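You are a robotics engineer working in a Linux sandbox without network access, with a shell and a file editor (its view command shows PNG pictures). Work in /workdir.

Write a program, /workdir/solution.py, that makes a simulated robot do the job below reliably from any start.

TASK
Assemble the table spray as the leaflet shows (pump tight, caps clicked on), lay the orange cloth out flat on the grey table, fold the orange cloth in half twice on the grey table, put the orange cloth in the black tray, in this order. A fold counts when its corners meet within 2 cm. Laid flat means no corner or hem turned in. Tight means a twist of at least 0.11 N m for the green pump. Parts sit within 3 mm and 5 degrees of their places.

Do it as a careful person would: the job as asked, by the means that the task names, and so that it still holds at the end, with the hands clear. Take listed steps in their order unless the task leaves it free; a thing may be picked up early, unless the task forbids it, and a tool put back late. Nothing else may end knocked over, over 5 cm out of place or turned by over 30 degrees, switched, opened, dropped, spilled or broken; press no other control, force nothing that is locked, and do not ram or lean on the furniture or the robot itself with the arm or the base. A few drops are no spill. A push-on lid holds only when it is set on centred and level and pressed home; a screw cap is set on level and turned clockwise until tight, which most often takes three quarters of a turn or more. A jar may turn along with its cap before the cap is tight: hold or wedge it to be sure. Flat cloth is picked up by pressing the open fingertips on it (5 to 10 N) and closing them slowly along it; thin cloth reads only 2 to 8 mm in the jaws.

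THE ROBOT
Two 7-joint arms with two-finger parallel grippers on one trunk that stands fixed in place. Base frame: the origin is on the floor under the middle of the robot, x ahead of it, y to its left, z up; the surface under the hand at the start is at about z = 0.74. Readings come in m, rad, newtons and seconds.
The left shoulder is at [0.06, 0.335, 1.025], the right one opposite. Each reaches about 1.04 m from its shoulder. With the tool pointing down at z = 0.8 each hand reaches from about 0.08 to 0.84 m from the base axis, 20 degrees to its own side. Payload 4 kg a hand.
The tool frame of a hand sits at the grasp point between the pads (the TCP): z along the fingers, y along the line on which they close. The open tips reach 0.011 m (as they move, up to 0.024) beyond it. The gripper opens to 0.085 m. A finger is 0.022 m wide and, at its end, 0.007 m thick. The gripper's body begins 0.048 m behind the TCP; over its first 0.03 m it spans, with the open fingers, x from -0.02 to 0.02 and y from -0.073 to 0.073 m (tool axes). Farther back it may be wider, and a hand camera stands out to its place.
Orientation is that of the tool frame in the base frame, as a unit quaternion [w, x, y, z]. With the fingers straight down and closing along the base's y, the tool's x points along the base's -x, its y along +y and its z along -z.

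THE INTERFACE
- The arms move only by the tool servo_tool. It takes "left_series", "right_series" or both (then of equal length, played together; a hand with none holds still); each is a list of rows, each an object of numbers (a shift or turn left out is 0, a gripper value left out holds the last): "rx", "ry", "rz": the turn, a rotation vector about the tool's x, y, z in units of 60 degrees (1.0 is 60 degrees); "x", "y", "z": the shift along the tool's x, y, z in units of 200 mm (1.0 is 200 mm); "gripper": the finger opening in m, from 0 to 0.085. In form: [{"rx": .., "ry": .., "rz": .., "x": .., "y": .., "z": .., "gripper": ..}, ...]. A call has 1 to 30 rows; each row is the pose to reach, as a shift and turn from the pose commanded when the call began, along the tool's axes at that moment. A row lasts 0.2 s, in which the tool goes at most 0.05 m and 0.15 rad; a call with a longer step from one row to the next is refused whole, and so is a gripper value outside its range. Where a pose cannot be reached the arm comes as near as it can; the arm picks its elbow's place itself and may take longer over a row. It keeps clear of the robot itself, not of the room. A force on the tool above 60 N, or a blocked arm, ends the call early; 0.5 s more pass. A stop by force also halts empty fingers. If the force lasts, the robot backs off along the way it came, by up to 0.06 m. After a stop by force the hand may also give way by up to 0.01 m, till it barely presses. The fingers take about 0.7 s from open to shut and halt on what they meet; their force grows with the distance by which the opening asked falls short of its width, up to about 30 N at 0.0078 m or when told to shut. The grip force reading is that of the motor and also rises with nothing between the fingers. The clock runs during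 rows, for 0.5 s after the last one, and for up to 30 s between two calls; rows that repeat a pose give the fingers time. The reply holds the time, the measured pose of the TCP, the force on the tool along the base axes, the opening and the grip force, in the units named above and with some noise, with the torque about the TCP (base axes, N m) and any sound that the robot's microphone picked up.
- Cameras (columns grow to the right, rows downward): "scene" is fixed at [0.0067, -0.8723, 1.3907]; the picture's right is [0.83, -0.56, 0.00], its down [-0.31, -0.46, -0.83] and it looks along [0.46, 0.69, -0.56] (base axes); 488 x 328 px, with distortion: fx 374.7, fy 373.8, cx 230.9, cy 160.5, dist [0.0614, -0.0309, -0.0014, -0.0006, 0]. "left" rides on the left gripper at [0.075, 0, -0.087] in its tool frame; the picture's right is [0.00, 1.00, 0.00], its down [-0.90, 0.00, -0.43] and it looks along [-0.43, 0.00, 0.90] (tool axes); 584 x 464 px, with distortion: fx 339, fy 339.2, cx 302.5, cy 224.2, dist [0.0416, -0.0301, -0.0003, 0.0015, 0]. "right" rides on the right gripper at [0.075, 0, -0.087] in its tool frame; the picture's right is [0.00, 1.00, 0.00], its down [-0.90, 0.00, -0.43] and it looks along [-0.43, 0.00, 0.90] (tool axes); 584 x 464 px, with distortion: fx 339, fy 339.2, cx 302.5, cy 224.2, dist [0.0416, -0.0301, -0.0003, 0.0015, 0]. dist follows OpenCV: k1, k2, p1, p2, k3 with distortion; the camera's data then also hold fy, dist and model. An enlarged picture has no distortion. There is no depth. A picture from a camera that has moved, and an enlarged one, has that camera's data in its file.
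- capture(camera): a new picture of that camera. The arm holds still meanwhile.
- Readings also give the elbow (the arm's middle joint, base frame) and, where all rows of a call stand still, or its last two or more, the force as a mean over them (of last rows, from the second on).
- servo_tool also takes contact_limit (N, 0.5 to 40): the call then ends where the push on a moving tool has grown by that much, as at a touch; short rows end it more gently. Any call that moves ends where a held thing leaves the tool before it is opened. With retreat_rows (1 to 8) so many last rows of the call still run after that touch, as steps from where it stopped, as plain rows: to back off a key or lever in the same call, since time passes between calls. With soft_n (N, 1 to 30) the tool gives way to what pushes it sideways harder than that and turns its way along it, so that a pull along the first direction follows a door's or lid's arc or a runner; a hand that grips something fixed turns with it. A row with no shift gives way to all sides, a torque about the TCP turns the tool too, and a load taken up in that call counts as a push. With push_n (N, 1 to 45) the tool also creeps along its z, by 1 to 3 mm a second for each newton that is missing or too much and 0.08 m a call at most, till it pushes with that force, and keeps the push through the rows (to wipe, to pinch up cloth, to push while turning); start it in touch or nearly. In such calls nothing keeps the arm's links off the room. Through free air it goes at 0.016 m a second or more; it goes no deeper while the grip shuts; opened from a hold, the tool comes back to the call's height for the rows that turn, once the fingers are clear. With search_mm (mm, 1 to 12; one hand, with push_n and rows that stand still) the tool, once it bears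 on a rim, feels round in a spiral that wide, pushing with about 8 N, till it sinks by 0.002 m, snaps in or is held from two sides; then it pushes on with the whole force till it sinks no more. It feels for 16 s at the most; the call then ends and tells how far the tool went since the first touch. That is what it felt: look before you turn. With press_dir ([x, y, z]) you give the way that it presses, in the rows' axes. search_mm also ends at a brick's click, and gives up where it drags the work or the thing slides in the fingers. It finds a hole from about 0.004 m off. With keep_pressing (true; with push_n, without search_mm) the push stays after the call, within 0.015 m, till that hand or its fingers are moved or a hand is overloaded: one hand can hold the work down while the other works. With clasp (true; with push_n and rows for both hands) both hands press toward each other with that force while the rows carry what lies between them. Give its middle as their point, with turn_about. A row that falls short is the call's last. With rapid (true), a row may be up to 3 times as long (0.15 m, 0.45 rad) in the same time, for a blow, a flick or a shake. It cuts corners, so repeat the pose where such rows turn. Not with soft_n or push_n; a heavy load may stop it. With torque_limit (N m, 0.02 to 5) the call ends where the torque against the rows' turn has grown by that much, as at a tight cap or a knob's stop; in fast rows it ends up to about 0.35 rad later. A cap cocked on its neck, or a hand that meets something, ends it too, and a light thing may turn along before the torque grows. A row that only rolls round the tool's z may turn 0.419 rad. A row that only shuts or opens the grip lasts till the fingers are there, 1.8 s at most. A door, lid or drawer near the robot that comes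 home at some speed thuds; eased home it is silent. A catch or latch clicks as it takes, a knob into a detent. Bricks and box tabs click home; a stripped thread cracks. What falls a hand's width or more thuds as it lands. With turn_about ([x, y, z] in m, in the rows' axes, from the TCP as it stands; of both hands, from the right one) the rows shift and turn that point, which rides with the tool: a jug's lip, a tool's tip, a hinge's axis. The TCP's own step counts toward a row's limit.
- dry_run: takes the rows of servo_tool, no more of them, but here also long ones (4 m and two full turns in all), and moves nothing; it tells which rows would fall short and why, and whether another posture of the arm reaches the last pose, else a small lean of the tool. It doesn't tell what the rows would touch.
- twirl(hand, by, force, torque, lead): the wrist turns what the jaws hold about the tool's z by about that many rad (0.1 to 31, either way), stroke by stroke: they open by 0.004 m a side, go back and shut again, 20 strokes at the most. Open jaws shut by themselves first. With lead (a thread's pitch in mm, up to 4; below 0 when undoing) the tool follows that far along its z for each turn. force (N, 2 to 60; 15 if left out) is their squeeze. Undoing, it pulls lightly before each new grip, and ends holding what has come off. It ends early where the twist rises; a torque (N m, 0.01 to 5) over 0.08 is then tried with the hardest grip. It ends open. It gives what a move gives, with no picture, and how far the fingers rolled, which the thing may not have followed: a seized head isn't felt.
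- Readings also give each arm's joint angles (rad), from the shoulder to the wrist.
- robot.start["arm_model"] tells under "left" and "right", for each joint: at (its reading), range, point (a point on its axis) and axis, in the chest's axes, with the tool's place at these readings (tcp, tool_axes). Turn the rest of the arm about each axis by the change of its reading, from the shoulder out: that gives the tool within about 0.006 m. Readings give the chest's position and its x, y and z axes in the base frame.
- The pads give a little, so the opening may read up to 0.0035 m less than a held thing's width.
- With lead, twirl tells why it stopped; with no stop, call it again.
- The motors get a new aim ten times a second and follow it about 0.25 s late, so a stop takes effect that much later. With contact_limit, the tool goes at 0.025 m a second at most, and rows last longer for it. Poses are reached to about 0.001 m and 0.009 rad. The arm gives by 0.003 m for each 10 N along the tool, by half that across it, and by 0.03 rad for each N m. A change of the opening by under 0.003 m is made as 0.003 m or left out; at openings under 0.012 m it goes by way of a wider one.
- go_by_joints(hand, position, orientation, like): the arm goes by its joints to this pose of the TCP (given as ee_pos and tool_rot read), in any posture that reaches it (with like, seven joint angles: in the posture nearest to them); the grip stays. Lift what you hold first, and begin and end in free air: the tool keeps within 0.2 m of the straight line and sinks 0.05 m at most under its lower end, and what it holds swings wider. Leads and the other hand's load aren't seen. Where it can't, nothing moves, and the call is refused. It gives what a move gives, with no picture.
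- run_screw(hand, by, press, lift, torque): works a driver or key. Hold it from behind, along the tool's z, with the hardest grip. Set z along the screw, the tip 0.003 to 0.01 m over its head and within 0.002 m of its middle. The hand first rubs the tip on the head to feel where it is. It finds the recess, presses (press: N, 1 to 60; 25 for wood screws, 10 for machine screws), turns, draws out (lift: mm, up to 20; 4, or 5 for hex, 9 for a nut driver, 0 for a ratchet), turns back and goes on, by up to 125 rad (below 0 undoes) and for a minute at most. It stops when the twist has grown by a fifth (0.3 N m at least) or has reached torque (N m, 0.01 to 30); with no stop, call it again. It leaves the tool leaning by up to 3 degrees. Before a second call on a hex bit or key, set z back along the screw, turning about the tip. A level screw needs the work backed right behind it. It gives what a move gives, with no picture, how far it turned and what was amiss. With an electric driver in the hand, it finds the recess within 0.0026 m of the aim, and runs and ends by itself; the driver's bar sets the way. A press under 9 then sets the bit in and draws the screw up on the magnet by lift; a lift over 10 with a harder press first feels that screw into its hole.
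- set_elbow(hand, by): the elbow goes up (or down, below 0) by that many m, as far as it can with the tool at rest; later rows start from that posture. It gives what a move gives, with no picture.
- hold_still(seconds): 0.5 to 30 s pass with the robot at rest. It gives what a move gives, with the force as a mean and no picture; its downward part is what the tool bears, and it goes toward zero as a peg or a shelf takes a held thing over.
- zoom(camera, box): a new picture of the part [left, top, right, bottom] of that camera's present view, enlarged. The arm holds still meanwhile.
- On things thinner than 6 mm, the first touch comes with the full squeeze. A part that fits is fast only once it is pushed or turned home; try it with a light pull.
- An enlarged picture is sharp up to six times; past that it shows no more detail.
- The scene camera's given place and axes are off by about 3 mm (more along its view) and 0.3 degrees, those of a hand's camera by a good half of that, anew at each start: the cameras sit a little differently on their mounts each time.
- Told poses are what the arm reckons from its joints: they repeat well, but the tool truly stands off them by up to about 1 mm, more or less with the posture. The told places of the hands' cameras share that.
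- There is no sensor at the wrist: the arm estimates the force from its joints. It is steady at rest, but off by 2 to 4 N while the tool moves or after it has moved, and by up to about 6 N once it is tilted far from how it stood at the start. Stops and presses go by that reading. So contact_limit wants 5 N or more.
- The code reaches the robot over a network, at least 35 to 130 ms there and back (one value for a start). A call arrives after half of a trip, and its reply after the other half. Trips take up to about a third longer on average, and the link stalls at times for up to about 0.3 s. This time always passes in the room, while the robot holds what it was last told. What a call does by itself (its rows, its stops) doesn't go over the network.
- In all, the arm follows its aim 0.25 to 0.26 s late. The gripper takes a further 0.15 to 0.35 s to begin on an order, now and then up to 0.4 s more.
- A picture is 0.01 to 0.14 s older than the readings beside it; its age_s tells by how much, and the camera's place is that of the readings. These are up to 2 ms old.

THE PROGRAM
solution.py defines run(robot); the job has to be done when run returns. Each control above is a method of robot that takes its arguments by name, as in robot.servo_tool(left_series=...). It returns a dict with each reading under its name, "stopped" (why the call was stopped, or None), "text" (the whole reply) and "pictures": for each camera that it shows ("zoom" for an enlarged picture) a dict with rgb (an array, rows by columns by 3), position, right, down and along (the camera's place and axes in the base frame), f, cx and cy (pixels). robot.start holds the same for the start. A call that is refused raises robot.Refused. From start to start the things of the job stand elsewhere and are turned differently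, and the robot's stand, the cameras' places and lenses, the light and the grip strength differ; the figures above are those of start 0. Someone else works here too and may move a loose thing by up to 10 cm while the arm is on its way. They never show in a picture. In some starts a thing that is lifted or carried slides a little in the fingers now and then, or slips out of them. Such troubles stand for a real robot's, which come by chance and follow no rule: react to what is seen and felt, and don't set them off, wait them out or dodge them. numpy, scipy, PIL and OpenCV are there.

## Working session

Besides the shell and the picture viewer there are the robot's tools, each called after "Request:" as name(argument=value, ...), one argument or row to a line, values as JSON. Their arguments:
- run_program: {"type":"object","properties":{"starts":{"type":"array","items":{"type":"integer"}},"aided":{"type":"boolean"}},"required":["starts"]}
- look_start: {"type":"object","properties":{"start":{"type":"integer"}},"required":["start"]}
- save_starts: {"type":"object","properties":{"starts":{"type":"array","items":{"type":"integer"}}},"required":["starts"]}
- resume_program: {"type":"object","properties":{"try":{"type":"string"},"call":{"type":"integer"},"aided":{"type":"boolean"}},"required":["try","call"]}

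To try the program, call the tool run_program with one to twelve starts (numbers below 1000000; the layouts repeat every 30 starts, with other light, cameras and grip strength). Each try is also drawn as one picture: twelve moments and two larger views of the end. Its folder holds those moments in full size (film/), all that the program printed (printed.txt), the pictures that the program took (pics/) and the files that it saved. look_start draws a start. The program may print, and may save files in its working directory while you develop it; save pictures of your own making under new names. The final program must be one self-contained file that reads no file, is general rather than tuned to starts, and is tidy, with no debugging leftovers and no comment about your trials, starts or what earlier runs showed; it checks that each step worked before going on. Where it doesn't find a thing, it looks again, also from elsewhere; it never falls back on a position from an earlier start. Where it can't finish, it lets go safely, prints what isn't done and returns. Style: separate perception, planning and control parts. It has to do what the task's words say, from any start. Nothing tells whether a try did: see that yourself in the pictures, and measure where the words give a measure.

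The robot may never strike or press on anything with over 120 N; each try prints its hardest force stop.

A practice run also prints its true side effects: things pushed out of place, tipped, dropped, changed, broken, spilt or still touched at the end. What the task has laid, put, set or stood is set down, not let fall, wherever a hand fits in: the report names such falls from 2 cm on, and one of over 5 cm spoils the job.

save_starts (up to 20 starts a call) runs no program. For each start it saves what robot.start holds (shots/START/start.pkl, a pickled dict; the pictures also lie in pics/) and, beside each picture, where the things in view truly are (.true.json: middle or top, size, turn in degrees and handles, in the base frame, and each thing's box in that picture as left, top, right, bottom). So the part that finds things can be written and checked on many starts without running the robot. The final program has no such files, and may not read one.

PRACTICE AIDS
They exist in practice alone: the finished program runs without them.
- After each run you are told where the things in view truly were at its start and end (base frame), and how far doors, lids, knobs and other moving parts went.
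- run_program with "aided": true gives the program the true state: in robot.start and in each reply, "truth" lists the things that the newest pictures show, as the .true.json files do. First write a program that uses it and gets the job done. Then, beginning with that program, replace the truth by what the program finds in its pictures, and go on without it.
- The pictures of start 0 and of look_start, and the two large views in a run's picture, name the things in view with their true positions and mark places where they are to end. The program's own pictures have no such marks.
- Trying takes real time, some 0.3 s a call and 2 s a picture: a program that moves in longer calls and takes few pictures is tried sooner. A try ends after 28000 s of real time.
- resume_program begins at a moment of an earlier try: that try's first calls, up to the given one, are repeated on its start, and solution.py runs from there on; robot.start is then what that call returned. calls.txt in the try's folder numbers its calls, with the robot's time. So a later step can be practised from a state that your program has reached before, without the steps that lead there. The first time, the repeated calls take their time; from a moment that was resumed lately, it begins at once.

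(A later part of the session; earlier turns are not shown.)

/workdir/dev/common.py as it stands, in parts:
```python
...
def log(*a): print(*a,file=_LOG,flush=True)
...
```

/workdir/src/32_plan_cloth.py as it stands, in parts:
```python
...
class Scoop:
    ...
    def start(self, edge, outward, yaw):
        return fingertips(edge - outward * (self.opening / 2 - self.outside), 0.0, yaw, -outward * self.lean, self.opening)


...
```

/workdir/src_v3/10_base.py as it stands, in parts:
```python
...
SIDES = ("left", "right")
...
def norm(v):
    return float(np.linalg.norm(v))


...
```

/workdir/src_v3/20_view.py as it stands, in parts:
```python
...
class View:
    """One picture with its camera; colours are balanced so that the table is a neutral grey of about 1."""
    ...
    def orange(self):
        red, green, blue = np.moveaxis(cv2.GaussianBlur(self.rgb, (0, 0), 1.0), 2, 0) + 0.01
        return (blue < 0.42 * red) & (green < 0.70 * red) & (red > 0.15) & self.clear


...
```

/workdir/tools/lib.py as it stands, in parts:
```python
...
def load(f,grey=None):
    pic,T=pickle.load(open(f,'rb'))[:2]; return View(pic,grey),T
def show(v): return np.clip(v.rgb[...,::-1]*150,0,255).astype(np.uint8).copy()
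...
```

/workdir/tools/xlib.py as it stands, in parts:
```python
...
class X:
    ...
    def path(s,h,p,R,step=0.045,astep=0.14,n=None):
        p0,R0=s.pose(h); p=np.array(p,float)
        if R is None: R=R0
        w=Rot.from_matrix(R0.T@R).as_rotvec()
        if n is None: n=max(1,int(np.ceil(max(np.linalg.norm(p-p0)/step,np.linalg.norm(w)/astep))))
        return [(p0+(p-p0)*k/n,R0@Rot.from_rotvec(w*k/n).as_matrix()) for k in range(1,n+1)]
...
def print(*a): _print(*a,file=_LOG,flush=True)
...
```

```bash
cd /workdir; cat src/43_assembly.py; cat dev/common.py tools/lib.py tools/ed.py tools/build.sh
```

```text
class Assembly:
    """Puts the ring, the pump, the button and the cover on the bottle."""

    def __init__(self, arms, room):
        self.arms, self.room = arms, room
        self.hold = None                          # the right hand's pose while it has the bottle
        self.failed_holds = []
        self.squint = np.zeros(2)                 # the left camera's error, in axes that turn with the hand
        self.top = BOTTLE                         # the part whose mark shows on the bottle
        self.seated = None                        # the left hand's pose once the part in it is on its seat
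        self.taken = None                         # its pose where it took the part
        self.tilt = 0.0                           # of the left hand against the part in it

    # ---- looking

    def sight(self, part, xy, height, yaw):
        """The exact place of the part's mark, if it is near xy."""
        for _ in range(3):
            self.arms.go({"left": sight_pose(xy, height, yaw)})
            view = self.arms.capture("left")
            clearness, seen = find_part([view], part, xy - 0.05, xy + 0.05, height=height)
            if clearness < FAINT_MARK:
                return None
            if norm(seen - view.origin[:2]) < 0.0055:
                seen = centre_mark(self.arms.zoom("left", view, on_table([seen], height), 50), part, seen, height)
                return None if seen is None else seen - self.squint @ [heading(yaw), heading(yaw + 90)]
            xy = seen
        return None

    def still_there(self, side, part, xy, height):
        """A last glance before the hand goes down."""
        view = self.arms.capture(side)
        (here, _), (around, seen) = (find_part([view], part, xy - span, xy + span, height=height) for span in (0.005, 0.04))
        return around > 0.5 * FAINT_MARK and (here > 0.85 * around or norm(seen - xy) < 0.012)

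    @property
    def top_height(self):
        return self.top.seat + self.top.mark_height

    def find_bottle(self, yaw=None):
        """Measures where the bottle stands, and looks round if it has gone."""
        room = self.room
        for attempt in range(4):
            way = yaw if yaw is not None else plan_attitude(
                lambda yaw, _: [sight_pose(room.places[BOTTLE], self.top_height, yaw)], 0.04, room.solids(), self.hold)[1]
            xy = self.sight(self.top, room.places[BOTTLE], self.top_height, way)
            if xy is not None:
                room.note(BOTTLE, xy)
                return xy
            self.look_round(BOTTLE, attempt)
        raise Trouble("the bottle is not to be seen standing")

    def calibrate(self):
        """Measures the bottle from two opposite sides; half the difference is the camera's error."""
        room = self.room
        for _ in range(3):
            yaw = plan_attitude(lambda yaw, _: [sight_pose(room.places[BOTTLE], BOTTLE.height, yaw + turn)
                                                for turn in (0.0, 180.0)], 0.085, room.solids())[1]
            first, second = self.find_bottle(yaw), self.find_bottle(yaw + 180.0)
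            if norm(first - second) < 0.011:
                self.squint = np.array([heading(yaw), heading(yaw + 90)]) @ (first - second) / 2
                return room.note(BOTTLE, (first + second) / 2)
        raise Trouble("the camera's pictures do not agree")

    def look_round(self, missed, attempt):
        """Finds the loose things anew, each time from other places; every other time, not where one was missed."""
        self.let_bottle_go()
        room, views = self.room, look_down(self.arms, ["left"], VIEW_SHIFTS[attempt % len(VIEW_SHIFTS)])["left"]
        for part in {missed, *room.places}:
            mark = (self.top, self.top_height) if part is BOTTLE else (part, None)
            ruled_out = [room.places[part]] if part is missed and part in room.places and attempt % 2 else []
            note_part(room, views, part, *mark, ruled_out)

    def search(self, part, attempt):
        """Looks round for a loose part; if that did not help, moves the cloth, which may lie on it."""
        if attempt % 3 == 1 and part is not PUMP:
            self.let_bottle_go()
            ClothWork(self.arms, self.room).move_aside()
        self.look_round(part, attempt)

    # ---- the bottle

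    def shift_bottle(self, way, yaw):
        """Carries the bottle along the way, so near the table that it would stay upright if it slipped."""
        arms, room = self.arms, self.room
        grasp = grip_pose(BOTTLE, room.places[BOTTLE], room.bottle_height - BOTTLE.height, yaw)
        if self.close_on(self.top, room.places[BOTTLE], self.top_height, grasp, 0.062):
            arms.move("left", grasp.raised(0.004), speed=0.004)
            arms.move("left", *(grasp.shifted(np.r_[xy - way[0], 0.004]) for xy in way), speed=0.018, contact_limit=8)
            arms.move("left", arms.pose("left").at_z(grasp.p[2] - 0.002), speed=0.002, contact_limit=5)
            room.note(BOTTLE, arms.pose("left").p[:2])
        arms.grip("left", 0.062)
        arms.move("left", arms.pose("left").raised(0.07), speed=GENTLE)
        self.find_bottle()

    def hold_bottle(self):
        """Tells whether the right hand has got hold of the bottle."""
        arms, room = self.arms, self.room
        for _ in range(3):
            xy = self.find_bottle()
            margin, pose = plan_hold(xy, room, self.failed_holds)
            if margin < -0.004:
                break
            if (arms.go({"right": pose.raised(room.bottle_height + 0.012)}, 0.085)
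                    and self.still_there("right", self.top, xy, self.top_height)):
                if not arms.move("right", pose, speed=0.015, contact_limit=12)["stopped"]:
                    arms.stand(["right"], [0.056, 0.05, 0.046, 0.042, 0.0, 0.0])
                self.hold = pose
                arms.busy.add("right")
                if self.gripping("right", BOTTLE):
                    return True
                self.let_bottle_go()
            self.failed_holds.append(pose)
        return False

    def let_bottle_go(self):
        if self.hold is not None:
            self.arms.go({"left": parked("left")})
            self.arms.grip("right", 0.085)
            self.arms.move("right", self.hold.raised(self.room.bottle_height + 0.012), speed=GENTLE)
            self.hold = None
            self.arms.busy.clear()

    # ---- the parts

    def gripping(self, side, part):
        return -0.0045 < self.arms.opening(side) - 2 * part.radius < 0.0015

    def close_on(self, part, xy, height, grasp, opening):
        """Goes down round the part whose mark is at xy and that height, and shuts the fingers."""
        arms = self.arms
        if not (arms.go({"left": grasp.raised(0.06)}, opening) and self.still_there("left", part, xy, height)):
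            return False
        for _ in range(2):
            if arms.miss("left", grasp) > 0.002:
                arms.move("left", grasp, speed=SLOW, contact_limit=7)
        if arms.miss("left", grasp) > 0.002:
            return False
        arms.settle("left", grasp)
        return arms.grip("left", 0.0) > 0.008

    def choose_attitude(self, part):
        """The yaw and tilt for taking the part; the right hand makes way if that helps."""
        margin, *attitude = plan_pick(part, self.room, self.hold)
        alone = plan_pick(part, self.room, None)
        if margin >= min(0.006, alone[0]):
            return attitude
        self.let_bottle_go()
        return alone[1:]

    def take(self, part):
        arms, room, misses = self.arms, self.room, 0
        for _ in range(9):
            xy = None
            if part in room.places:
                yaw, tilt = self.choose_attitude(part)
                xy = self.sight(part, room.places[part], part.stands + part.mark_height, yaw)
            if xy is None:
                self.search(part, misses)
                misses += 1
                continue
            room.note(part, xy)
            grasp = grip_pose(part, xy, part.stands, yaw, tilt)
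            if self.close_on(part, xy, part.stands + part.mark_height, grasp, open_for(part)) and self.gripping("left", part):
                arms.move("left", grasp.raised(0.095 if part is PUMP else 0.01), speed=0.012)
                if self.gripping("left", part):
                    del room.places[part]
                    self.tilt, self.taken = tilt, grasp
                    return
            arms.grip("left", open_for(part))
        raise Trouble(f"the {part.name} cannot be taken")

    def put_back(self):
        """Sets a part that is still in the left hand down where it was taken."""
        arms = self.arms
        if self.taken is not None and 0.008 < arms.opening("left") < 0.034 and arms.state["left_finger_force"] > 10:
            arms.travel({"left": self.taken.raised(0.1)})
            arms.move("left", self.taken, speed=SLOW, contact_limit=6)
            arms.grip("left", arms.opening("left") + 0.02)

    def bring(self, part):
        """Lowers the part onto the bottle till it bears; tells whether it got there in the hand."""
        arms, room = self.arms, self.room
        for _ in range(3):
            if self.hold is None and not self.hold_bottle():
                break
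            hold, yaw = self.hold, plan_fitting(part, room, self.hold, self.tilt)
            xy = self.find_bottle(yaw)
            if not self.gripping("left", part):
                break
            if self.hold is not None:
                above = grip_pose(part, xy, room.bottle_height + 0.008, yaw, self.tilt)
                self.seated = grip_pose(part, xy, part.seat, yaw, self.tilt)
                arms.move("left", above.at_z(max(arms.pose("left").p[2], above.p[2])), above, speed=GENTLE)
                arms.settle("left", above, 0.0003)
                if self.gripping("left", part):
                    arms.move("left", self.seated, speed=0.004, contact_limit=6)
                return self.gripping("left", part)
            self.failed_holds.append(hold)
        return False

    def short_of_seat(self):
        return self.arms.pose("left").p[2] - self.seated.p[2]

    def push(self, force, rows=8, **options):
        down = [float(value) for value in self.arms.pose("left").axes.T @ -UP]
        self.arms.stand(["left"], [0.0] * rows, push_n=force, press_dir=down, **options)

    def feel_in(self, force, enough):
        """Feels for the way in, in ever wider spirals, till the part is that near its seat."""
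        for width in (3, 6):
            if self.short_of_seat() > enough:
                self.push(force, 3, search_mm=width)

    def leave(self, part):
        self.arms.grip("left", 2 * part.radius + 0.012)
        self.arms.move("left", self.arms.pose("left").raised(0.06), speed=GENTLE)
        self.room.bottle_height = max(self.room.bottle_height, part.seat + part.height)

    def slip_on(self, part):
        self.feel_in(5, 0.003)
        self.leave(part)
        return True

    def twirl(self, by, torque):
        """Turns the pump; tells whether the twist rose to that torque."""
        reply = self.arms.call("twirl", hand="left", by=by, force=15.0, torque=torque, lead=math.copysign(3.0, by))
        return "twist" in (reply["stopped"] or "")

    def screw_on(self, part):
        self.feel_in(6, 0.0095)
        tight = any(self.twirl(16.0, 0.16) for _ in range(2))
        if tight:
            self.twirl(0.5, 0.25)
        self.leave(part)
        return tight

    def clicked(self):
        return any("snap" in sound or "click" in sound for sound in self.arms.sounds)

    def click_on(self, part):
        """Pushes the cap home; if no click is heard, presses it with the fingertips and feels how high it stands."""
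        arms = self.arms
        arms.sounds.clear()
        self.push(14)
        if not self.clicked():
            self.push(22)
            self.feel_in(22, 0.0025)
        self.leave(part)
        if self.clicked():
            return True
        top = fingertips(self.room.places[BOTTLE], part.seat + part.height, self.seated.yaw)
        arms.grip("left", 0.0)
        arms.move("left", top.raised(0.015), top.raised(-0.003), speed=0.004, contact_limit=6)
        pressed = arms.pose("left").p[2] > top.p[2] - 0.002
        if pressed:
            self.push(28, 10)
        home = pressed and abs(arms.pose("left").p[2] - top.p[2]) < 0.002
        arms.move("left", self.seated.raised(0.06), speed=GENTLE, grip=open_for(part))
        return home

    def gap_below(self, part):
        """How far the part stands off its seat, by comparison with the ring; None if it is not on the bottle."""
        xy = self.room.places[BOTTLE]
        if part is BUTTON:                        # it shows only from above
            return 0.0 if self.still_there("left", part, xy, part.seat + part.height) else None
        view = self.arms.capture("right")
        gap, ring_gap = gap_below(view, part, xy), gap_below(view, RING, xy)
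        return None if None in (gap, ring_gap) else gap - min(ring_gap, 0.007)

    def take_again(self, part, gap):
        """Grips a part that sits on the bottle but is not fast; a pump that went on askew is undone."""
        arms = self.arms
        arms.move("left", self.seated.raised(0.05), self.seated.raised(gap), speed=SLOW, grip=open_for(part))
        arms.grip("left", 0.0)
        if part is PUMP and gap > 0.002:
            self.twirl(-8.0, 0.3)
            arms.grip("left", 0.0)
            self.push(5)

    def mount(self, part, means):
        """Fits the part and checks it; one that got lost on the way is looked for on the table."""
        for attempt in range(4):
            station = plan_station(self.room, self.failed_holds) if self.hold is None else None
            if station is not None:
                self.shift_bottle(*station)
            self.take(part)
            if self.bring(part):
                if self.fasten(part, means):
                    return
            else:
                self.put_back()
            self.arms.grip("left", open_for(part))
            self.look_round(part, attempt)
        raise Trouble(f"the {part.name} does not go on")

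    def fasten(self, part, means):
        """Tells whether the part has come to sit fast and fully down."""
        for _ in range(3):
            fast, gap = means(part), self.gap_below(part)
            if gap is None or fast and gap < 0.0025:
                return gap is not None
            self.take_again(part, gap)
        return False

    def run(self):
        self.calibrate()
        try:
            for part, means in ((RING, self.slip_on), (PUMP, self.screw_on), (BUTTON, self.click_on), (COVER, self.click_on)):
                self.mount(part, means)
                if part in (PUMP, COVER):
                    self.top = part
        finally:
            self.put_back()
            self.let_bottle_go()
        self.find_bottle()

    def set_aside(self, mat):
        """Takes the finished spray out of the cloth's way."""
        def worth(spot):
            return min(spot[1] - mat.y, 0.33)

        for _ in range(2):
            plan = next(plan_shift(self.room, worth), None) if worth(self.room.places[BOTTLE]) < 0.27 else None
            if plan is not None and worth(plan[0][-1]) > worth(self.room.places[BOTTLE]) + 0.02:
                self.shift_bottle(*plan)


import pickle, time, json, traceback, os
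_LOG=open('log.txt','w'); _J=open('data.jsonl','w'); CTX={}
def log(*a): print(*a,file=_LOG,flush=True)
TRUTH={}
np.set_printoptions(precision=4,suppress=True,linewidth=200)
def mm(a): return np.round(np.array(a)*1000).astype(int).tolist()
NM=dict(zip(PARTS,("white mister bottle","yellow neck ring","green pump","spray button","blue cover")))
def corners(): return np.array(TRUTH['orange cloth']['own_corners']) if 'orange cloth' in TRUTH else np.zeros((4,3))
def rec(**k):
    t=TRUTH.get('orange cloth',{}); print(json.dumps(dict(CTX,n=_N[0],C=corners(),open=t.get('lies_open'),top=t.get('top_z'),**k),default=lambda a:np.asarray(a).tolist()),file=_J,flush=True)
def err1():
    C=corners()[:,:2]; return min(max(norm(C[0]-C[1]),norm(C[2]-C[3])),max(norm(C[0]-C[3]),norm(C[1]-C[2])))
def err2():
    C=corners()[:,:2]; return max(norm(a-b) for a in C for b in C)
_call=Arms.call
_N=[0]
def _logged(self,control,**kw):
    rep=_call(self,control,**kw); _N[0]+=1
    for t in rep.get('truth') or []: TRUTH[t['name']]=t
    if control not in('capture','zoom'):
        sides=[s for s in SIDES if s+'_series' in kw or kw.get('hand')==s]
        opt={k:v for k,v in kw.items() if not k.endswith('series')}
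        s=''.join(f" {h[0].upper()} {rep[h+'_ee_pos']} y{self.pose(h).yaw:.0f} l{np.round(self.pose(h).lean)} J{np.round(rep[h+'_joint angles'],1).tolist()} F{rep[h+'_wrist_force']} o{rep[h+'_opening']} g{rep[h+'_finger_force']:.0f}" for h in sides)
        extra={k:v for k,v in rep.items() if not k.startswith(('left_','right_','chest','left joints','right joints')) and k not in('text','truth','pictures','time_s','stopped') and not k.startswith('stopped in')}
        log(f"  [{_N[0]}] {rep['time_s']} {control[:5]} {opt or ''}{s} {(rep['stopped'] or '').replace('the force on the tool changed by as much as was asked','TOUCH').replace('stopped in row','r').split('; the commanded pose now')[0][:160]} {extra or ''}")
        if CTX.get('stage') in('f1','f2','st'): rec(tag='call',hands={h:[*rep[h+'_ee_pos'],rep[h+'_opening']] for h in sides})
    return rep
Arms.call=_logged
_PIC=[None]; _vinit=View.__init__
def _init(self,p,grey=None): _PIC[0]=p; _vinit(self,p,grey)
View.__init__=_init
def wrap(owner,name,after,before=None):
    G=owner if isinstance(owner,dict) else None
    old=G[name] if G else getattr(owner,name)
    def new(*a,**k):
        if before: before(*a,**k)
        r=old(*a,**k)
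        try: after(r,*a,**k)
        except Exception: log('HOOKFAIL',traceback.format_exc())
        return r
    if G: G[name]=new
    else: setattr(owner,name,new)
def _save(kind): return lambda v,*a,**k: pickle.dump((_PIC[0],dict(TRUTH),v.grey),open(f'{_N[0]:03d}_{kind}.pkl','wb'))
wrap(Arms,'capture',_save('cap')); wrap(Arms,'zoom',_save('zoom'))
def _seen(c,W,*a):
    q,g=c.quadrangle(); st=CTX.get('stage','')
    rec(tag='seen'+st,quad=q,gaps=g,area=c.area,hem=c.hem.mean(),seams=len(c.seams),whole=bool(c.whole),spine=W.spine,tray=[*W.room.tray.xy,W.room.tray.angle])
    log('SEEN',st,'t',W.arms.state['time_s'],'sides',mm(side_lengths(q)),'gaps',mm(g),'area %.4f hem %.2f'%(c.area,c.hem.mean()),len(c.seams),c.whole,'| true',TRUTH.get('orange cloth',{}).get('lies_open'),'err1',mm(err1()),'err2',mm(err2()),'tray',mm(c.centre-W.room.tray.xy))
def _stack(c,W,*a):
    if CTX.get('stage') not in('f2','st'): return
    s=as_stack(c,W.spine,np.zeros(2))
    if s is None: return log('STACK None',mm(err2()))
    o=np.argsort(-s.ways@W.spine); C=corners(); C=C[np.argsort(C[:,2])]; P=((C[:,:2]-s.corner)@s.ways.T)[:,o]
    log('STACK',CTX['stage'],'short',mm(s.short[o]),'hid',mm(s.hidden[o]),'' if s.smooth else 'ROUGH','est',mm(s.spread),'true',mm(err2()),'3d',mm(max(norm(a-b) for a in C for b in C)),str(mm(P)).replace(' ',''),'z',str(mm(C[:,2]-TABLE_Z)).replace(' ',''))
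wrap(ClothWork,'look',_seen); wrap(ClothWork,'look',_stack)
def _pinched(r,W,poses,*a): jaws=[W.arms.opening(s) for s in poses]; rec(tag='pinched',jaws=jaws,ok=r); log('PINCH',r,mm(jaws))
wrap(ClothWork,'pinch',_pinched)
for _n,_s in (('flatten','lay'),('fold_once','f1'),('fold_again','f2'),('stow','st'),('shake_out','undo'),('move_aside','aside')):
    wrap(ClothWork,_n,(lambda *a:CTX.update(stage='lay')) if _s=='undo' else (lambda *a:None),lambda W,s=_s:(CTX.update(stage=s),log('STAGE',s,W.arms.state['time_s'])))
wrap(globals(),'plan_tug',lambda r,*a:log('PLAN tug',mm(r[0]),list(r[1])))
wrap(globals(),'plan_station',lambda r,*a:log('STATION',r and r[0][-1]))
wrap(Assembly,'hold_bottle',lambda r,A:log('HELD',r,len(A.failed_holds),A.hold and round(bearing(A.hold.lean))))
for _n in ('plan_first_fold','plan_second_fold','plan_stow'):
    wrap(globals(),_n,lambda r,*a,n=_n: CTX.get('stage')==dict(plan_first_fold='f1',plan_second_fold='f2',plan_stow='st')[n] and log('PLAN',n,mm(r[0])))
wrap(globals(),'covered_ends',lambda r,strip,s:log('COVERED',mm(r),mm(norm(r))))
wrap(ClothWork,'neaten',lambda c,W,f:log('NEATENED',CTX['stage'],W.stack and mm(W.stack.spread),mm(err2())))
wrap(ClothWork,'fold_once',lambda c,W:log('F1',lies_halved(c),'true',mm(err1())))
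wrap(ClothWork,'fold_and_stow',lambda ok,W,s:log('ROUND',s,ok,W.arms.state['time_s']))
wrap(globals(),'find_squint',lambda r,s:log('SQUINT',len(s),np.round(r*500,1),[(np.round(v.origin,3),mm(c.centroid)) for v,c in s]))
def HOOK(tag,part,*x):
    t=TRUTH.get(NM[part]); b=TRUTH.get(NM[BOTTLE])
    if t and b: log('HOOK',tag,part.name,*x,'rel',mm(np.array(t['centre'][:2])-b['centre'][:2]),'off',mm(t['foot_top_z'][0]-TABLE_Z-part.seat),'tilt',t['tilt'],'| bottle tilt',b['tilt'])
    else: log('HOOK',tag,part.name,*x)
wrap(Assembly,'bring',lambda r,A,p:HOOK('bears',p,r)); wrap(Assembly,'gap_below',lambda r,A,p:HOOK('gap',p,r)); wrap(Assembly,'take',lambda r,A,p:log('TOOK',p.name,A.tilt))
wrap(Assembly,'search',lambda r,A,p,k:log('SEARCHED',p.name,k)); wrap(Assembly,'still_there',lambda r,A,s,p,*a:r or log('GONE',s,p.name))
wrap(Arms,'unwind',lambda r,A,s:log('UNWOUND',s))
wrap(globals(),'survey',lambda room,arms:log('ROOM',room.edge,room.leaflet,room.tray,{p.name:x for p,x in room.places.items()}))
wrap(globals(),'plan_mat',lambda m,*a:log('MAT',m))
import glob,pickle,sys,os
for _f in sorted(glob.glob('/workdir/src/*.py')):
    exec(compile(open(_f).read(),_f,'exec'))
sys.path.insert(0,'/workdir/tools')
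from sheet import sheet
np.set_printoptions(precision=4,suppress=True,linewidth=200)
def load(f,grey=None):
    pic,T=pickle.load(open(f,'rb'))[:2]; return View(pic,grey),T
def show(v): return np.clip(v.rgb[...,::-1]*150,0,255).astype(np.uint8).copy()
def ortho(v,img,c,half,res=0.001,h=0.004):
    g=np.arange(-half,half,res); P=np.stack(np.meshgrid(c[0]-g,c[1]-g,indexing='ij'),-1); P=on_table(P,h)
    if img.ndim==3: return np.nan_to_num(np.stack([v.sample(img[...,k],P) for k in range(3)],-1))
    return np.nan_to_num(v.sample(img,P))
def tag(f): return f.split('runs/')[-1].replace('_start','s')[:-4]
if os.path.exists('/workdir/v/a.png'): os.remove('/workdir/v/a.png')
def sub(f,a,b,n=1):
    f='/workdir/'+f; s=open(f).read(); assert a in s,(f,a); open(f,'w').write(s.replace(a,b,n))
def cut(f,a,b,new):
    f='/workdir/'+f; s=open(f).read(); i=s.index(a); j=s.index(b,i+1) if b else len(s); open(f,'w').write(s[:i]+new+s[j:])
#!/bin/bash
# build.sh [dev files...]: src only if none
cd /workdir
if [ $# -eq 0 ]; then cat src/*.py > solution.py; else cat src/*.py dev/common.py "$@" > solution.py; fi
python3 tools/check.py && date
```

```bash
cd /workdir; grep -v '^  \[' runs/066_start153/log.txt | cut -c1-220 | head -70; cat runs/066_start153/printed.txt | head; cat tools/sheet.py; cat tools/t50.py
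```

```text
ROOM 0.17600000000000007 Block(xy=array([ 0.7399, -0.0245]), angle=-2.454604597852874, half=(0.0965, 0.21), height=0.265, slope=np.float64(0.5746985244718598), hollow=False) Block(xy=array([ 0.3578, -0.3615]), angle=53.0
MAT Mat(end=np.float64(0.505), y=np.float64(0.015000000000000291))
STATION [0.291  0.3347]
UNWOUND left
SEARCHED yellow ring 0
UNWOUND left
TOOK yellow ring 0.0
HELD True 0 112
HOOK bears yellow ring True rel [-1, -1] off 0 tilt 0 | bottle tilt 0
HOOK gap yellow ring 0.0 rel [-1, 0] off 0 tilt 0 | bottle tilt 0
TOOK green pump 0.0
HOOK bears green pump True rel [0, 0] off 6 tilt 0 | bottle tilt 0
HOOK gap green pump 0.0007999999999999986 rel [0, 0] off 0 tilt 0 | bottle tilt 0
UNWOUND left
SEARCHED spray button 0
STAGE aside 313.0
SEEN aside t 321.6 sides [222, 235, 133, 224] gaps [83, 21, 8, 0] area 0.0304 hem 0.00 0 True | true 0.39 err1 236 err2 276 tray [37, 315]
PINCH True [8]
SEEN aside t 367.7 sides [154, 146, 240, 110] gaps [18, 4, 35, 9] area 0.0240 hem 0.00 0 True | true 0.31 err1 89 err2 214 tray [70, 242]
UNWOUND right
SEARCHED spray button 1
UNWOUND left
TOOK spray button 0.0
GONE right green pump
HELD True 1 128
HOOK bears spray button True rel [0, 1] off 6 tilt 0 | bottle tilt 0
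HOOK gap spray button 0.0 rel [0, 0] off 0 tilt 0 | bottle tilt 0
TOOK blue cover 0.0
GONE right green pump
GONE right green pump
UNWOUND right
GONE right green pump
HELD False 4 None
HOOK bears blue cover False rel [119, 205] off 135 tilt 0 | bottle tilt 0
UNWOUND left
STATION [0.343 0.4  ]
TOOK blue cover -12.0
UNWOUND left
UNWOUND left
UNWOUND right
UNWOUND left
UNWOUND left
UNWOUND right
UNWOUND left
UNWOUND left
GONE right green pump
HELD False 7 None
HOOK bears blue cover False rel [68, 142] off 134 tilt 15 | bottle tilt 0
UNWOUND left
STATION [0.294 0.46 ]
UNWOUND left
SEARCHED blue cover 0
STAGE aside 774.4
SEEN aside t 781.7 sides [117, 143, 81, 118] gaps [3, 0, 0, 0] area 0.0132 hem 0.01 0 True | true 0.31 err1 89 err2 214 tray [103, 242]
PINCH True [7]
SEEN aside t 830.0 sides [136, 82, 170, 109] gaps [7, 1, 3, 10] area 0.0141 hem 0.00 0 True | true 0.21 err1 52 err2 94 tray [73, 224]
SEARCHED blue cover 1
UNWOUND left
SEARCHED blue cover 2
SEARCHED blue cover 3
UNWOUND left
STAGE aside 892.4
SEEN aside t 899.4 sides [136, 83, 170, 108] gaps [6, 2, 3, 10] area 0.0140 hem 0.00 0 True | true 0.21 err1 52 err2 94 tray [74, 224]
PINCH True [6]
SEEN aside t 950.9 sides [102, 85, 125, 77] gaps [5, 1, 3, 13] area 0.0081 hem 0.00 0 True | true 0.25 err1 75 err2 123 tray [99, 209]
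SEARCHED blue cover 4
UNWOUND left
SEARCHED blue cover 5
SEARCHED blue cover 6
UNWOUND left
The left arm keeps its posture: it found no way there; nothing moved
The left arm keeps its posture: it found no way there; nothing moved
The left arm keeps its posture: it found no way there; nothing moved
The left arm keeps its posture: it found no way there; nothing moved
The left arm keeps its posture: it found no way there; nothing moved
The left arm keeps its posture: it found no way there; nothing moved
Stopped: the blue cover cannot be taken. Not done: assembling the spray; laying the cloth flat, folding it twice and putting it in the tray.
import sys, numpy as np, cv2
def sheet(files, out, cols=3, scale=1.0, labels=None):
    ims=[cv2.imread(f) if isinstance(f,str) else f for f in files]
    ims=[cv2.resize(i,None,fx=scale,fy=scale,interpolation=cv2.INTER_AREA if scale<1 else cv2.INTER_CUBIC) for i in ims]
    h=max(i.shape[0] for i in ims); w=max(i.shape[1] for i in ims)
    rows=(len(ims)+cols-1)//cols
    S=np.zeros((rows*h,cols*w,3),np.uint8)
    for k,i in enumerate(ims):
        r,c=divmod(k,cols); S[r*h:r*h+i.shape[0],c*w:c*w+i.shape[1]]=i
        lab=labels[k] if labels else (files[k].replace('/pics','')[-28:] if isinstance(files[k],str) else str(k))
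        cv2.putText(S,lab,(c*w+3,r*h+14),0,0.45,(0,255,255),1)
    cv2.imwrite(out,S)
if __name__=='__main__':
    sheet(sys.argv[4:],sys.argv[1],int(sys.argv[2]),float(sys.argv[3]))
# sheet of the looks in one run: t50.py run first last [cols]
exec(open('/workdir/tools/lib.py').read())
import json
d=sys.argv[1]; a,b=int(sys.argv[2]),int(sys.argv[3]); ims=[];labs=[]
for l in open(d+'/data.jsonl'):
    r=json.loads(l)
    if r['tag'].startswith('seen') and a<=r['n']<=b:
        f=glob.glob(f"{d}/{r['n']:03d}_*.pkl")[0]; pic,T,grey=pickle.load(open(f,'rb')); v=View(pic,grey); c=np.mean(r['quad'],0)
        cl=find_cloth(v); c=cl.centre
        o=ortho(v,v.rgb,c,0.19,0.0015); im=np.clip(o[...,::-1]*150,0,255).astype(np.uint8).copy()
        for k,p in enumerate(r['C']):
            u=((c[1]-p[1]+0.19)/0.0015,(c[0]-p[0]+0.19)/0.0015); cv2.circle(im,(int(u[0]),int(u[1])),3,(255,0,0),-1); cv2.putText(im,f"{k}:{(p[2]-0.74)*1000:.0f}",(int(u[0])-12,int(u[1])+14),0,0.35,(255,255,255),1)
        ims.append(im); labs.append(f"{r['n']} {r['open']}")
sheet(ims,'/workdir/v/a.png',int(sys.argv[4]) if len(sys.argv)>4 else 5,1.0,labs)
```

```bash
cd /workdir; cat > tools/t62.py <<'E'
import sys; exec(open('/workdir/tools/lib.py').read())
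d=sys.argv[1]; ns=sys.argv[2:]
ims=[]
for n in ns:
    f=glob.glob(f'{d}/{int(n):03d}_*.pkl')[0]
    pic,T,grey=pickle.load(open(f,'rb'))
    v=View(pic,grey); print(n,grey)
    raw=np.array(pic['rgb'])[...,::-1].copy()
    b=show(v); 
    b[v.orange()]=(b[v.orange()]*0.6+np.array([100,0,100])).astype(np.uint8)
    ims+= [cv2.resize(raw,(480,380)),cv2.resize(b,(480,380))]
rows=[np.hstack(ims[i:i+4]+[np.zeros_like(ims[0])]*(4-len(ims[i:i+4]))) for i in range(0,len(ims),4)]
cv2.imwrite('/workdir/v/a.png',np.vstack(rows))
E
python3 tools/t62.py runs/066_start153 8 9 11 14 15 17
```

```text
8 [107.12 107.52 105.28]
9 [ 95.82 111.08 101.06]
11 [103.24 105.56 103.12]
14 [ 99.68 104.44 108.4 ]
15 [102.84 114.24 100.52]
17 [103.12 106.76 107.76]
```

View /workdir/v/a.png

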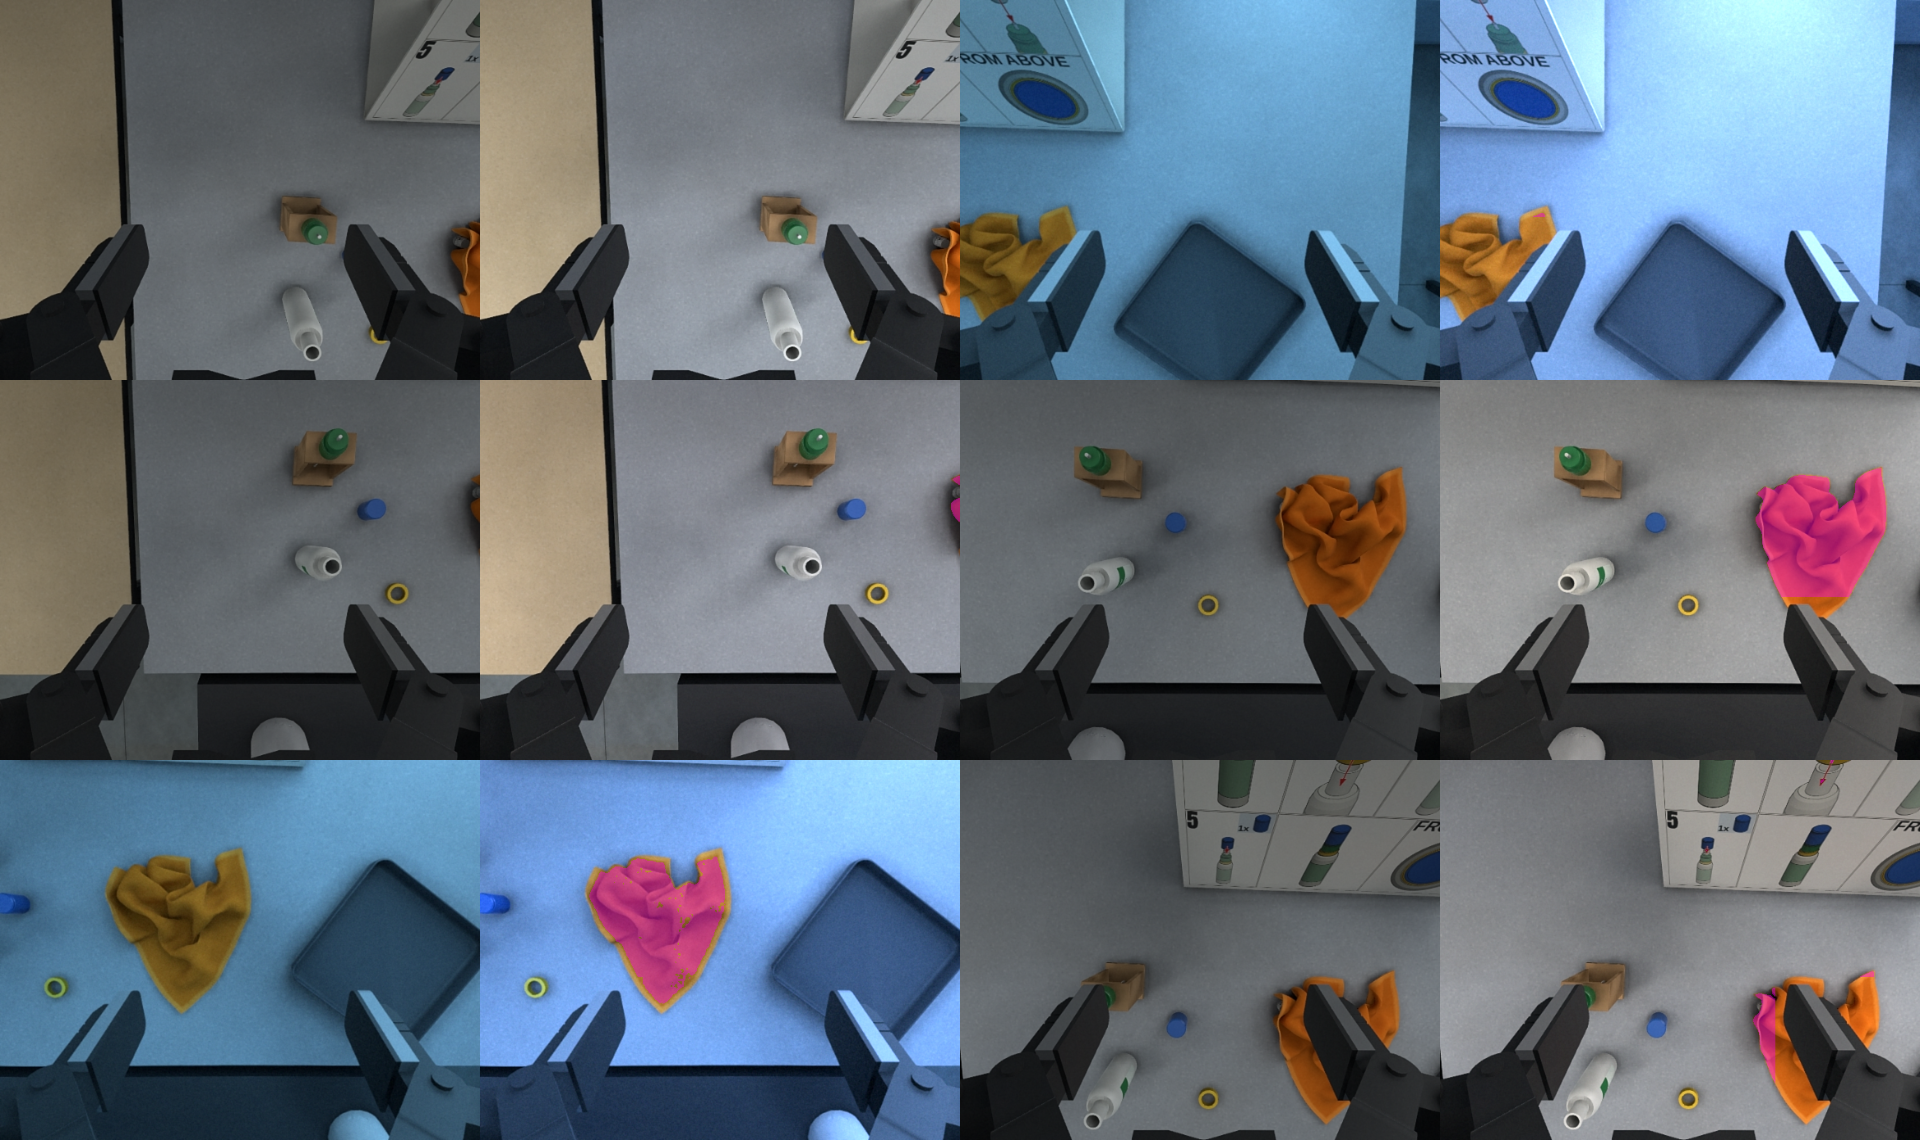

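```bash
cd /workdir; ls shots | wc -l; cat > tools/t63.py <<'E'
exec(open('/workdir/tools/lib.py').read())
def cast(rgb):
    px=cv2.blur(np.asarray(rgb,np.float32),(5,5))[:250:4,::4].reshape(-1,3)+1
    px=px[px.mean(1)>=np.median(px.mean(1))*0.8]
    ch=np.log(px[:,[0,2]]/px[:,1:2])
    H,ex,ey=np.histogram2d(ch[:,0],ch[:,1],bins=np.arange(-1.5,1.5,0.02))
    H=ndimage.gaussian_filter(H,2); i,j=np.unravel_index(H.argmax(),H.shape); m=np.array([ex[i],ey[j]])+0.01
    near=np.linalg.norm(ch-m,axis=1)<0.1
    return np.median(px[near],0),near.mean()
R=[]
for f in glob.glob('shots/*/start.pkl'):
    s=pickle.load(open(f,'rb'))
    for side in SIDES:
        g,n=cast(s['pictures'][side]['rgb']); R.append((np.ptp(g)/g.max(),f,side,g,n))
seen=set()
for d in sorted(glob.glob('runs/0[4-6]*')):
    st=d.split('start')[1]
    if st in seen: continue
    for n in (14,15):
        f=glob.glob(f'{d}/{n:03d}_cap.pkl')
        if f and os.path.exists(f'{d}/002_cap.pkl'):
            seen.add(st); g,k=cast(pickle.load(open(f[0],'rb'))[0]['rgb']); R.append((np.ptp(g)/g.max(),d,n,g,k))
R.sort(key=lambda r:-r[0]); print(len(R))
for r in R[:14]: print('%.2f'%r[0],r[1],r[2],r[3].round(),'%.2f'%r[4])
print('bright'); 
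for r in sorted(R,key=lambda r:r[3].mean())[:4]+sorted(R,key=lambda r:r[3].mean())[-4:]: print(r[1],r[2],r[3].round())
print(np.percentile([r[0] for r in R],[50,75,90,95]), min(r[4] for r in R))
E
python3 tools/t63.py
```

```text
30
95
0.49 runs/066_start153 15 [ 82. 128. 162.] 0.98
0.24 shots/8/start.pkl right [101. 116. 133.] 0.96
0.20 shots/13/start.pkl left [ 86.  98. 108.] 0.94
0.19 runs/066_start169 15 [ 98. 111. 121.] 0.94
0.18 shots/1/start.pkl left [106. 119. 130.] 0.97
0.17 shots/12/start.pkl left [103. 116. 124.] 0.80
0.17 shots/0/start.pkl left [ 85.  96. 102.] 0.95
0.16 runs/063_start163 14 [111. 122. 133.] 0.97
0.16 shots/8/start.pkl left [102. 111. 122.] 0.96
0.15 shots/18/start.pkl left [109. 118. 128.] 0.97
0.15 runs/066_start170 15 [108. 117. 127.] 0.96
0.15 runs/063_start158 14 [116. 126. 136.] 0.96
0.14 shots/20/start.pkl right [124. 136. 144.] 0.96
0.14 shots/10/start.pkl right [110. 122. 128.] 0.96
bright
shots/24/start.pkl left [80. 82. 87.]
shots/26/start.pkl left [81. 88. 91.]
shots/24/start.pkl right [86. 89. 95.]
shots/12/start.pkl right [85. 93. 96.]
runs/063_start168 14 [132. 142. 153.]
shots/4/start.pkl right [134. 147. 151.]
shots/6/start.pkl right [139. 150. 157.]
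runs/066_start165 14 [139. 149. 161.]
[0.0996 0.1257 0.1498 0.1755] 0.7520206161415017
```

Request:
save_starts(
  starts=[153,900,901,902,903,904,905,906,907,908,909,910,911,912,913,914,915,916,917,918],
)

```text
shots/153: start.pkl, pics/000_scene.true.json, pics/000_right.true.json, pics/000_left.true.json
shots/900: start.pkl, pics/000_scene.true.json, pics/000_right.true.json, pics/000_left.true.json
shots/901: start.pkl, pics/000_scene.true.json, pics/000_right.true.json, pics/000_left.true.json
shots/902: start.pkl, pics/000_scene.true.json, pics/000_right.true.json, pics/000_left.true.json
shots/903: start.pkl, pics/000_scene.true.json, pics/000_right.true.json, pics/000_left.true.json
shots/904: start.pkl, pics/000_scene.true.json, pics/000_right.true.json, pics/000_left.true.json
shots/905: start.pkl, pics/000_scene.true.json, pics/000_right.true.json, pics/000_left.true.json
shots/906: start.pkl, pics/000_scene.true.json, pics/000_right.true.json, pics/000_left.true.json
shots/907: start.pkl, pics/000_scene.true.json, pics/000_right.true.json, pics/000_left.true.json
shots/908: start.pkl, pics/000_scene.true.json, pics/000_right.true.json, pics/000_left.true.json
shots/909: start.pkl, pics/000_scene.true.json, pics/000_right.true.json, pics/000_left.true.json
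shots/910: start.pkl, pics/000_scene.true.json, pics/000_right.true.json, pics/000_left.true.json
shots/911: start.pkl, pics/000_scene.true.json, pics/000_right.true.json, pics/000_left.true.json
shots/912: start.pkl, pics/000_scene.true.json, pics/000_right.true.json, pics/000_left.true.json
shots/913: start.pkl, pics/000_scene.true.json, pics/000_right.true.json, pics/000_left.true.json
shots/914: start.pkl, pics/000_scene.true.json, pics/000_right.true.json, pics/000_left.true.json
shots/915: start.pkl, pics/000_scene.true.json, pics/000_right.true.json, pics/000_left.true.json
shots/916: start.pkl, pics/000_scene.true.json, pics/000_right.true.json, pics/000_left.true.json
shots/917: start.pkl, pics/000_scene.true.json, pics/000_right.true.json, pics/000_left.true.json
shots/918: start.pkl, pics/000_scene.true.json, pics/000_right.true.json, pics/000_left.true.json
```

Request:
save_starts(
  starts=[919,920,921,922,923,924,925,926,927,928,929,930,931,932,933,934,935,936,937,938],
)

```text
shots/919: start.pkl, pics/000_scene.true.json, pics/000_right.true.json, pics/000_left.true.json
shots/920: start.pkl, pics/000_scene.true.json, pics/000_right.true.json, pics/000_left.true.json
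shots/921: start.pkl, pics/000_scene.true.json, pics/000_right.true.json, pics/000_left.true.json
shots/922: start.pkl, pics/000_scene.true.json, pics/000_right.true.json, pics/000_left.true.json
shots/923: start.pkl, pics/000_scene.true.json, pics/000_right.true.json, pics/000_left.true.json
shots/924: start.pkl, pics/000_scene.true.json, pics/000_right.true.json, pics/000_left.true.json
shots/925: start.pkl, pics/000_scene.true.json, pics/000_right.true.json, pics/000_left.true.json
shots/926: start.pkl, pics/000_scene.true.json, pics/000_right.true.json, pics/000_left.true.json
shots/927: start.pkl, pics/000_scene.true.json, pics/000_right.true.json, pics/000_left.true.json
shots/928: start.pkl, pics/000_scene.true.json, pics/000_right.true.json, pics/000_left.true.json
shots/929: start.pkl, pics/000_scene.true.json, pics/000_right.true.json, pics/000_left.true.json
shots/930: start.pkl, pics/000_scene.true.json, pics/000_right.true.json, pics/000_left.true.json
shots/931: start.pkl, pics/000_scene.true.json, pics/000_right.true.json, pics/000_left.true.json
shots/932: start.pkl, pics/000_scene.true.json, pics/000_right.true.json, pics/000_left.true.json
shots/933: start.pkl, pics/000_scene.true.json, pics/000_right.true.json, pics/000_left.true.json
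shots/934: start.pkl, pics/000_scene.true.json, pics/000_right.true.json, pics/000_left.true.json
shots/935: start.pkl, pics/000_scene.true.json, pics/000_right.true.json, pics/000_left.true.json
shots/936: start.pkl, pics/000_scene.true.json, pics/000_right.true.json, pics/000_left.true.json
shots/937: start.pkl, pics/000_scene.true.json, pics/000_right.true.json, pics/000_left.true.json
shots/938: start.pkl, pics/000_scene.true.json, pics/000_right.true.json, pics/000_left.true.json
```

Request:
save_starts(
  starts=[939,940,941,942,943,944,945,946,947,948,949,950,951,952,953,954,955,956,957,958],
)

```text
shots/939: start.pkl, pics/000_scene.true.json, pics/000_right.true.json, pics/000_left.true.json
shots/940: start.pkl, pics/000_scene.true.json, pics/000_right.true.json, pics/000_left.true.json
shots/941: start.pkl, pics/000_scene.true.json, pics/000_right.true.json, pics/000_left.true.json
shots/942: start.pkl, pics/000_scene.true.json, pics/000_right.true.json, pics/000_left.true.json
shots/943: start.pkl, pics/000_scene.true.json, pics/000_right.true.json, pics/000_left.true.json
shots/944: start.pkl, pics/000_scene.true.json, pics/000_right.true.json, pics/000_left.true.json
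shots/945: start.pkl, pics/000_scene.true.json, pics/000_right.true.json, pics/000_left.true.json
shots/946: start.pkl, pics/000_scene.true.json, pics/000_right.true.json, pics/000_left.true.json
shots/947: start.pkl, pics/000_scene.true.json, pics/000_right.true.json, pics/000_left.true.json
shots/948: start.pkl, pics/000_scene.true.json, pics/000_right.true.json, pics/000_left.true.json
shots/949: start.pkl, pics/000_scene.true.json, pics/000_right.true.json, pics/000_left.true.json
shots/950: start.pkl, pics/000_scene.true.json, pics/000_right.true.json, pics/000_left.true.json
shots/951: start.pkl, pics/000_scene.true.json, pics/000_right.true.json, pics/000_left.true.json
shots/952: start.pkl, pics/000_scene.true.json, pics/000_right.true.json, pics/000_left.true.json
shots/953: start.pkl, pics/000_scene.true.json, pics/000_right.true.json, pics/000_left.true.json
shots/954: start.pkl, pics/000_scene.true.json, pics/000_right.true.json, pics/000_left.true.json
shots/955: start.pkl, pics/000_scene.true.json, pics/000_right.true.json, pics/000_left.true.json
shots/956: start.pkl, pics/000_scene.true.json, pics/000_right.true.json, pics/000_left.true.json
shots/957: start.pkl, pics/000_scene.true.json, pics/000_right.true.json, pics/000_left.true.json
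shots/958: start.pkl, pics/000_scene.true.json, pics/000_right.true.json, pics/000_left.true.json
```

Request:
save_starts(
  starts=[959,960,961,962,963,964,965,966,967,968,969,970,971,972,973,974,975,976,977,978],
)

```text
shots/959: start.pkl, pics/000_scene.true.json, pics/000_right.true.json, pics/000_left.true.json
shots/960: start.pkl, pics/000_scene.true.json, pics/000_right.true.json, pics/000_left.true.json
shots/961: start.pkl, pics/000_scene.true.json, pics/000_right.true.json, pics/000_left.true.json
shots/962: start.pkl, pics/000_scene.true.json, pics/000_right.true.json, pics/000_left.true.json
shots/963: start.pkl, pics/000_scene.true.json, pics/000_right.true.json, pics/000_left.true.json
shots/964: start.pkl, pics/000_scene.true.json, pics/000_right.true.json, pics/000_left.true.json
shots/965: start.pkl, pics/000_scene.true.json, pics/000_right.true.json, pics/000_left.true.json
shots/966: start.pkl, pics/000_scene.true.json, pics/000_right.true.json, pics/000_left.true.json
shots/967: start.pkl, pics/000_scene.true.json, pics/000_right.true.json, pics/000_left.true.json
shots/968: start.pkl, pics/000_scene.true.json, pics/000_right.true.json, pics/000_left.true.json
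shots/969: start.pkl, pics/000_scene.true.json, pics/000_right.true.json, pics/000_left.true.json
shots/970: start.pkl, pics/000_scene.true.json, pics/000_right.true.json, pics/000_left.true.json
shots/971: start.pkl, pics/000_scene.true.json, pics/000_right.true.json, pics/000_left.true.json
shots/972: start.pkl, pics/000_scene.true.json, pics/000_right.true.json, pics/000_left.true.json
shots/973: start.pkl, pics/000_scene.true.json, pics/000_right.true.json, pics/000_left.true.json
shots/974: start.pkl, pics/000_scene.true.json, pics/000_right.true.json, pics/000_left.true.json
shots/975: start.pkl, pics/000_scene.true.json, pics/000_right.true.json, pics/000_left.true.json
shots/976: start.pkl, pics/000_scene.true.json, pics/000_right.true.json, pics/000_left.true.json
shots/977: start.pkl, pics/000_scene.true.json, pics/000_right.true.json, pics/000_left.true.json
shots/978: start.pkl, pics/000_scene.true.json, pics/000_right.true.json, pics/000_left.true.json
```

Request:
save_starts(
  starts=[979,980,981,982,983,984,985,986,987,988,989,990,991,992,993,994,995,996,997,998],
)

```text
shots/979: start.pkl, pics/000_scene.true.json, pics/000_right.true.json, pics/000_left.true.json
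shots/980: start.pkl, pics/000_scene.true.json, pics/000_right.true.json, pics/000_left.true.json
shots/981: start.pkl, pics/000_scene.true.json, pics/000_right.true.json, pics/000_left.true.json
shots/982: start.pkl, pics/000_scene.true.json, pics/000_right.true.json, pics/000_left.true.json
shots/983: start.pkl, pics/000_scene.true.json, pics/000_right.true.json, pics/000_left.true.json
shots/984: start.pkl, pics/000_scene.true.json, pics/000_right.true.json, pics/000_left.true.json
shots/985: start.pkl, pics/000_scene.true.json, pics/000_right.true.json, pics/000_left.true.json
shots/986: start.pkl, pics/000_scene.true.json, pics/000_right.true.json, pics/000_left.true.json
shots/987: start.pkl, pics/000_scene.true.json, pics/000_right.true.json, pics/000_left.true.json
shots/988: start.pkl, pics/000_scene.true.json, pics/000_right.true.json, pics/000_left.true.json
shots/989: start.pkl, pics/000_scene.true.json, pics/000_right.true.json, pics/000_left.true.json
shots/990: start.pkl, pics/000_scene.true.json, pics/000_right.true.json, pics/000_left.true.json
shots/991: start.pkl, pics/000_scene.true.json, pics/000_right.true.json, pics/000_left.true.json
shots/992: start.pkl, pics/000_scene.true.json, pics/000_right.true.json, pics/000_left.true.json
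shots/993: start.pkl, pics/000_scene.true.json, pics/000_right.true.json, pics/000_left.true.json
shots/994: start.pkl, pics/000_scene.true.json, pics/000_right.true.json, pics/000_left.true.json
shots/995: start.pkl, pics/000_scene.true.json, pics/000_right.true.json, pics/000_left.true.json
shots/996: start.pkl, pics/000_scene.true.json, pics/000_right.true.json, pics/000_left.true.json
shots/997: start.pkl, pics/000_scene.true.json, pics/000_right.true.json, pics/000_left.true.json
shots/998: start.pkl, pics/000_scene.true.json, pics/000_right.true.json, pics/000_left.true.json
```

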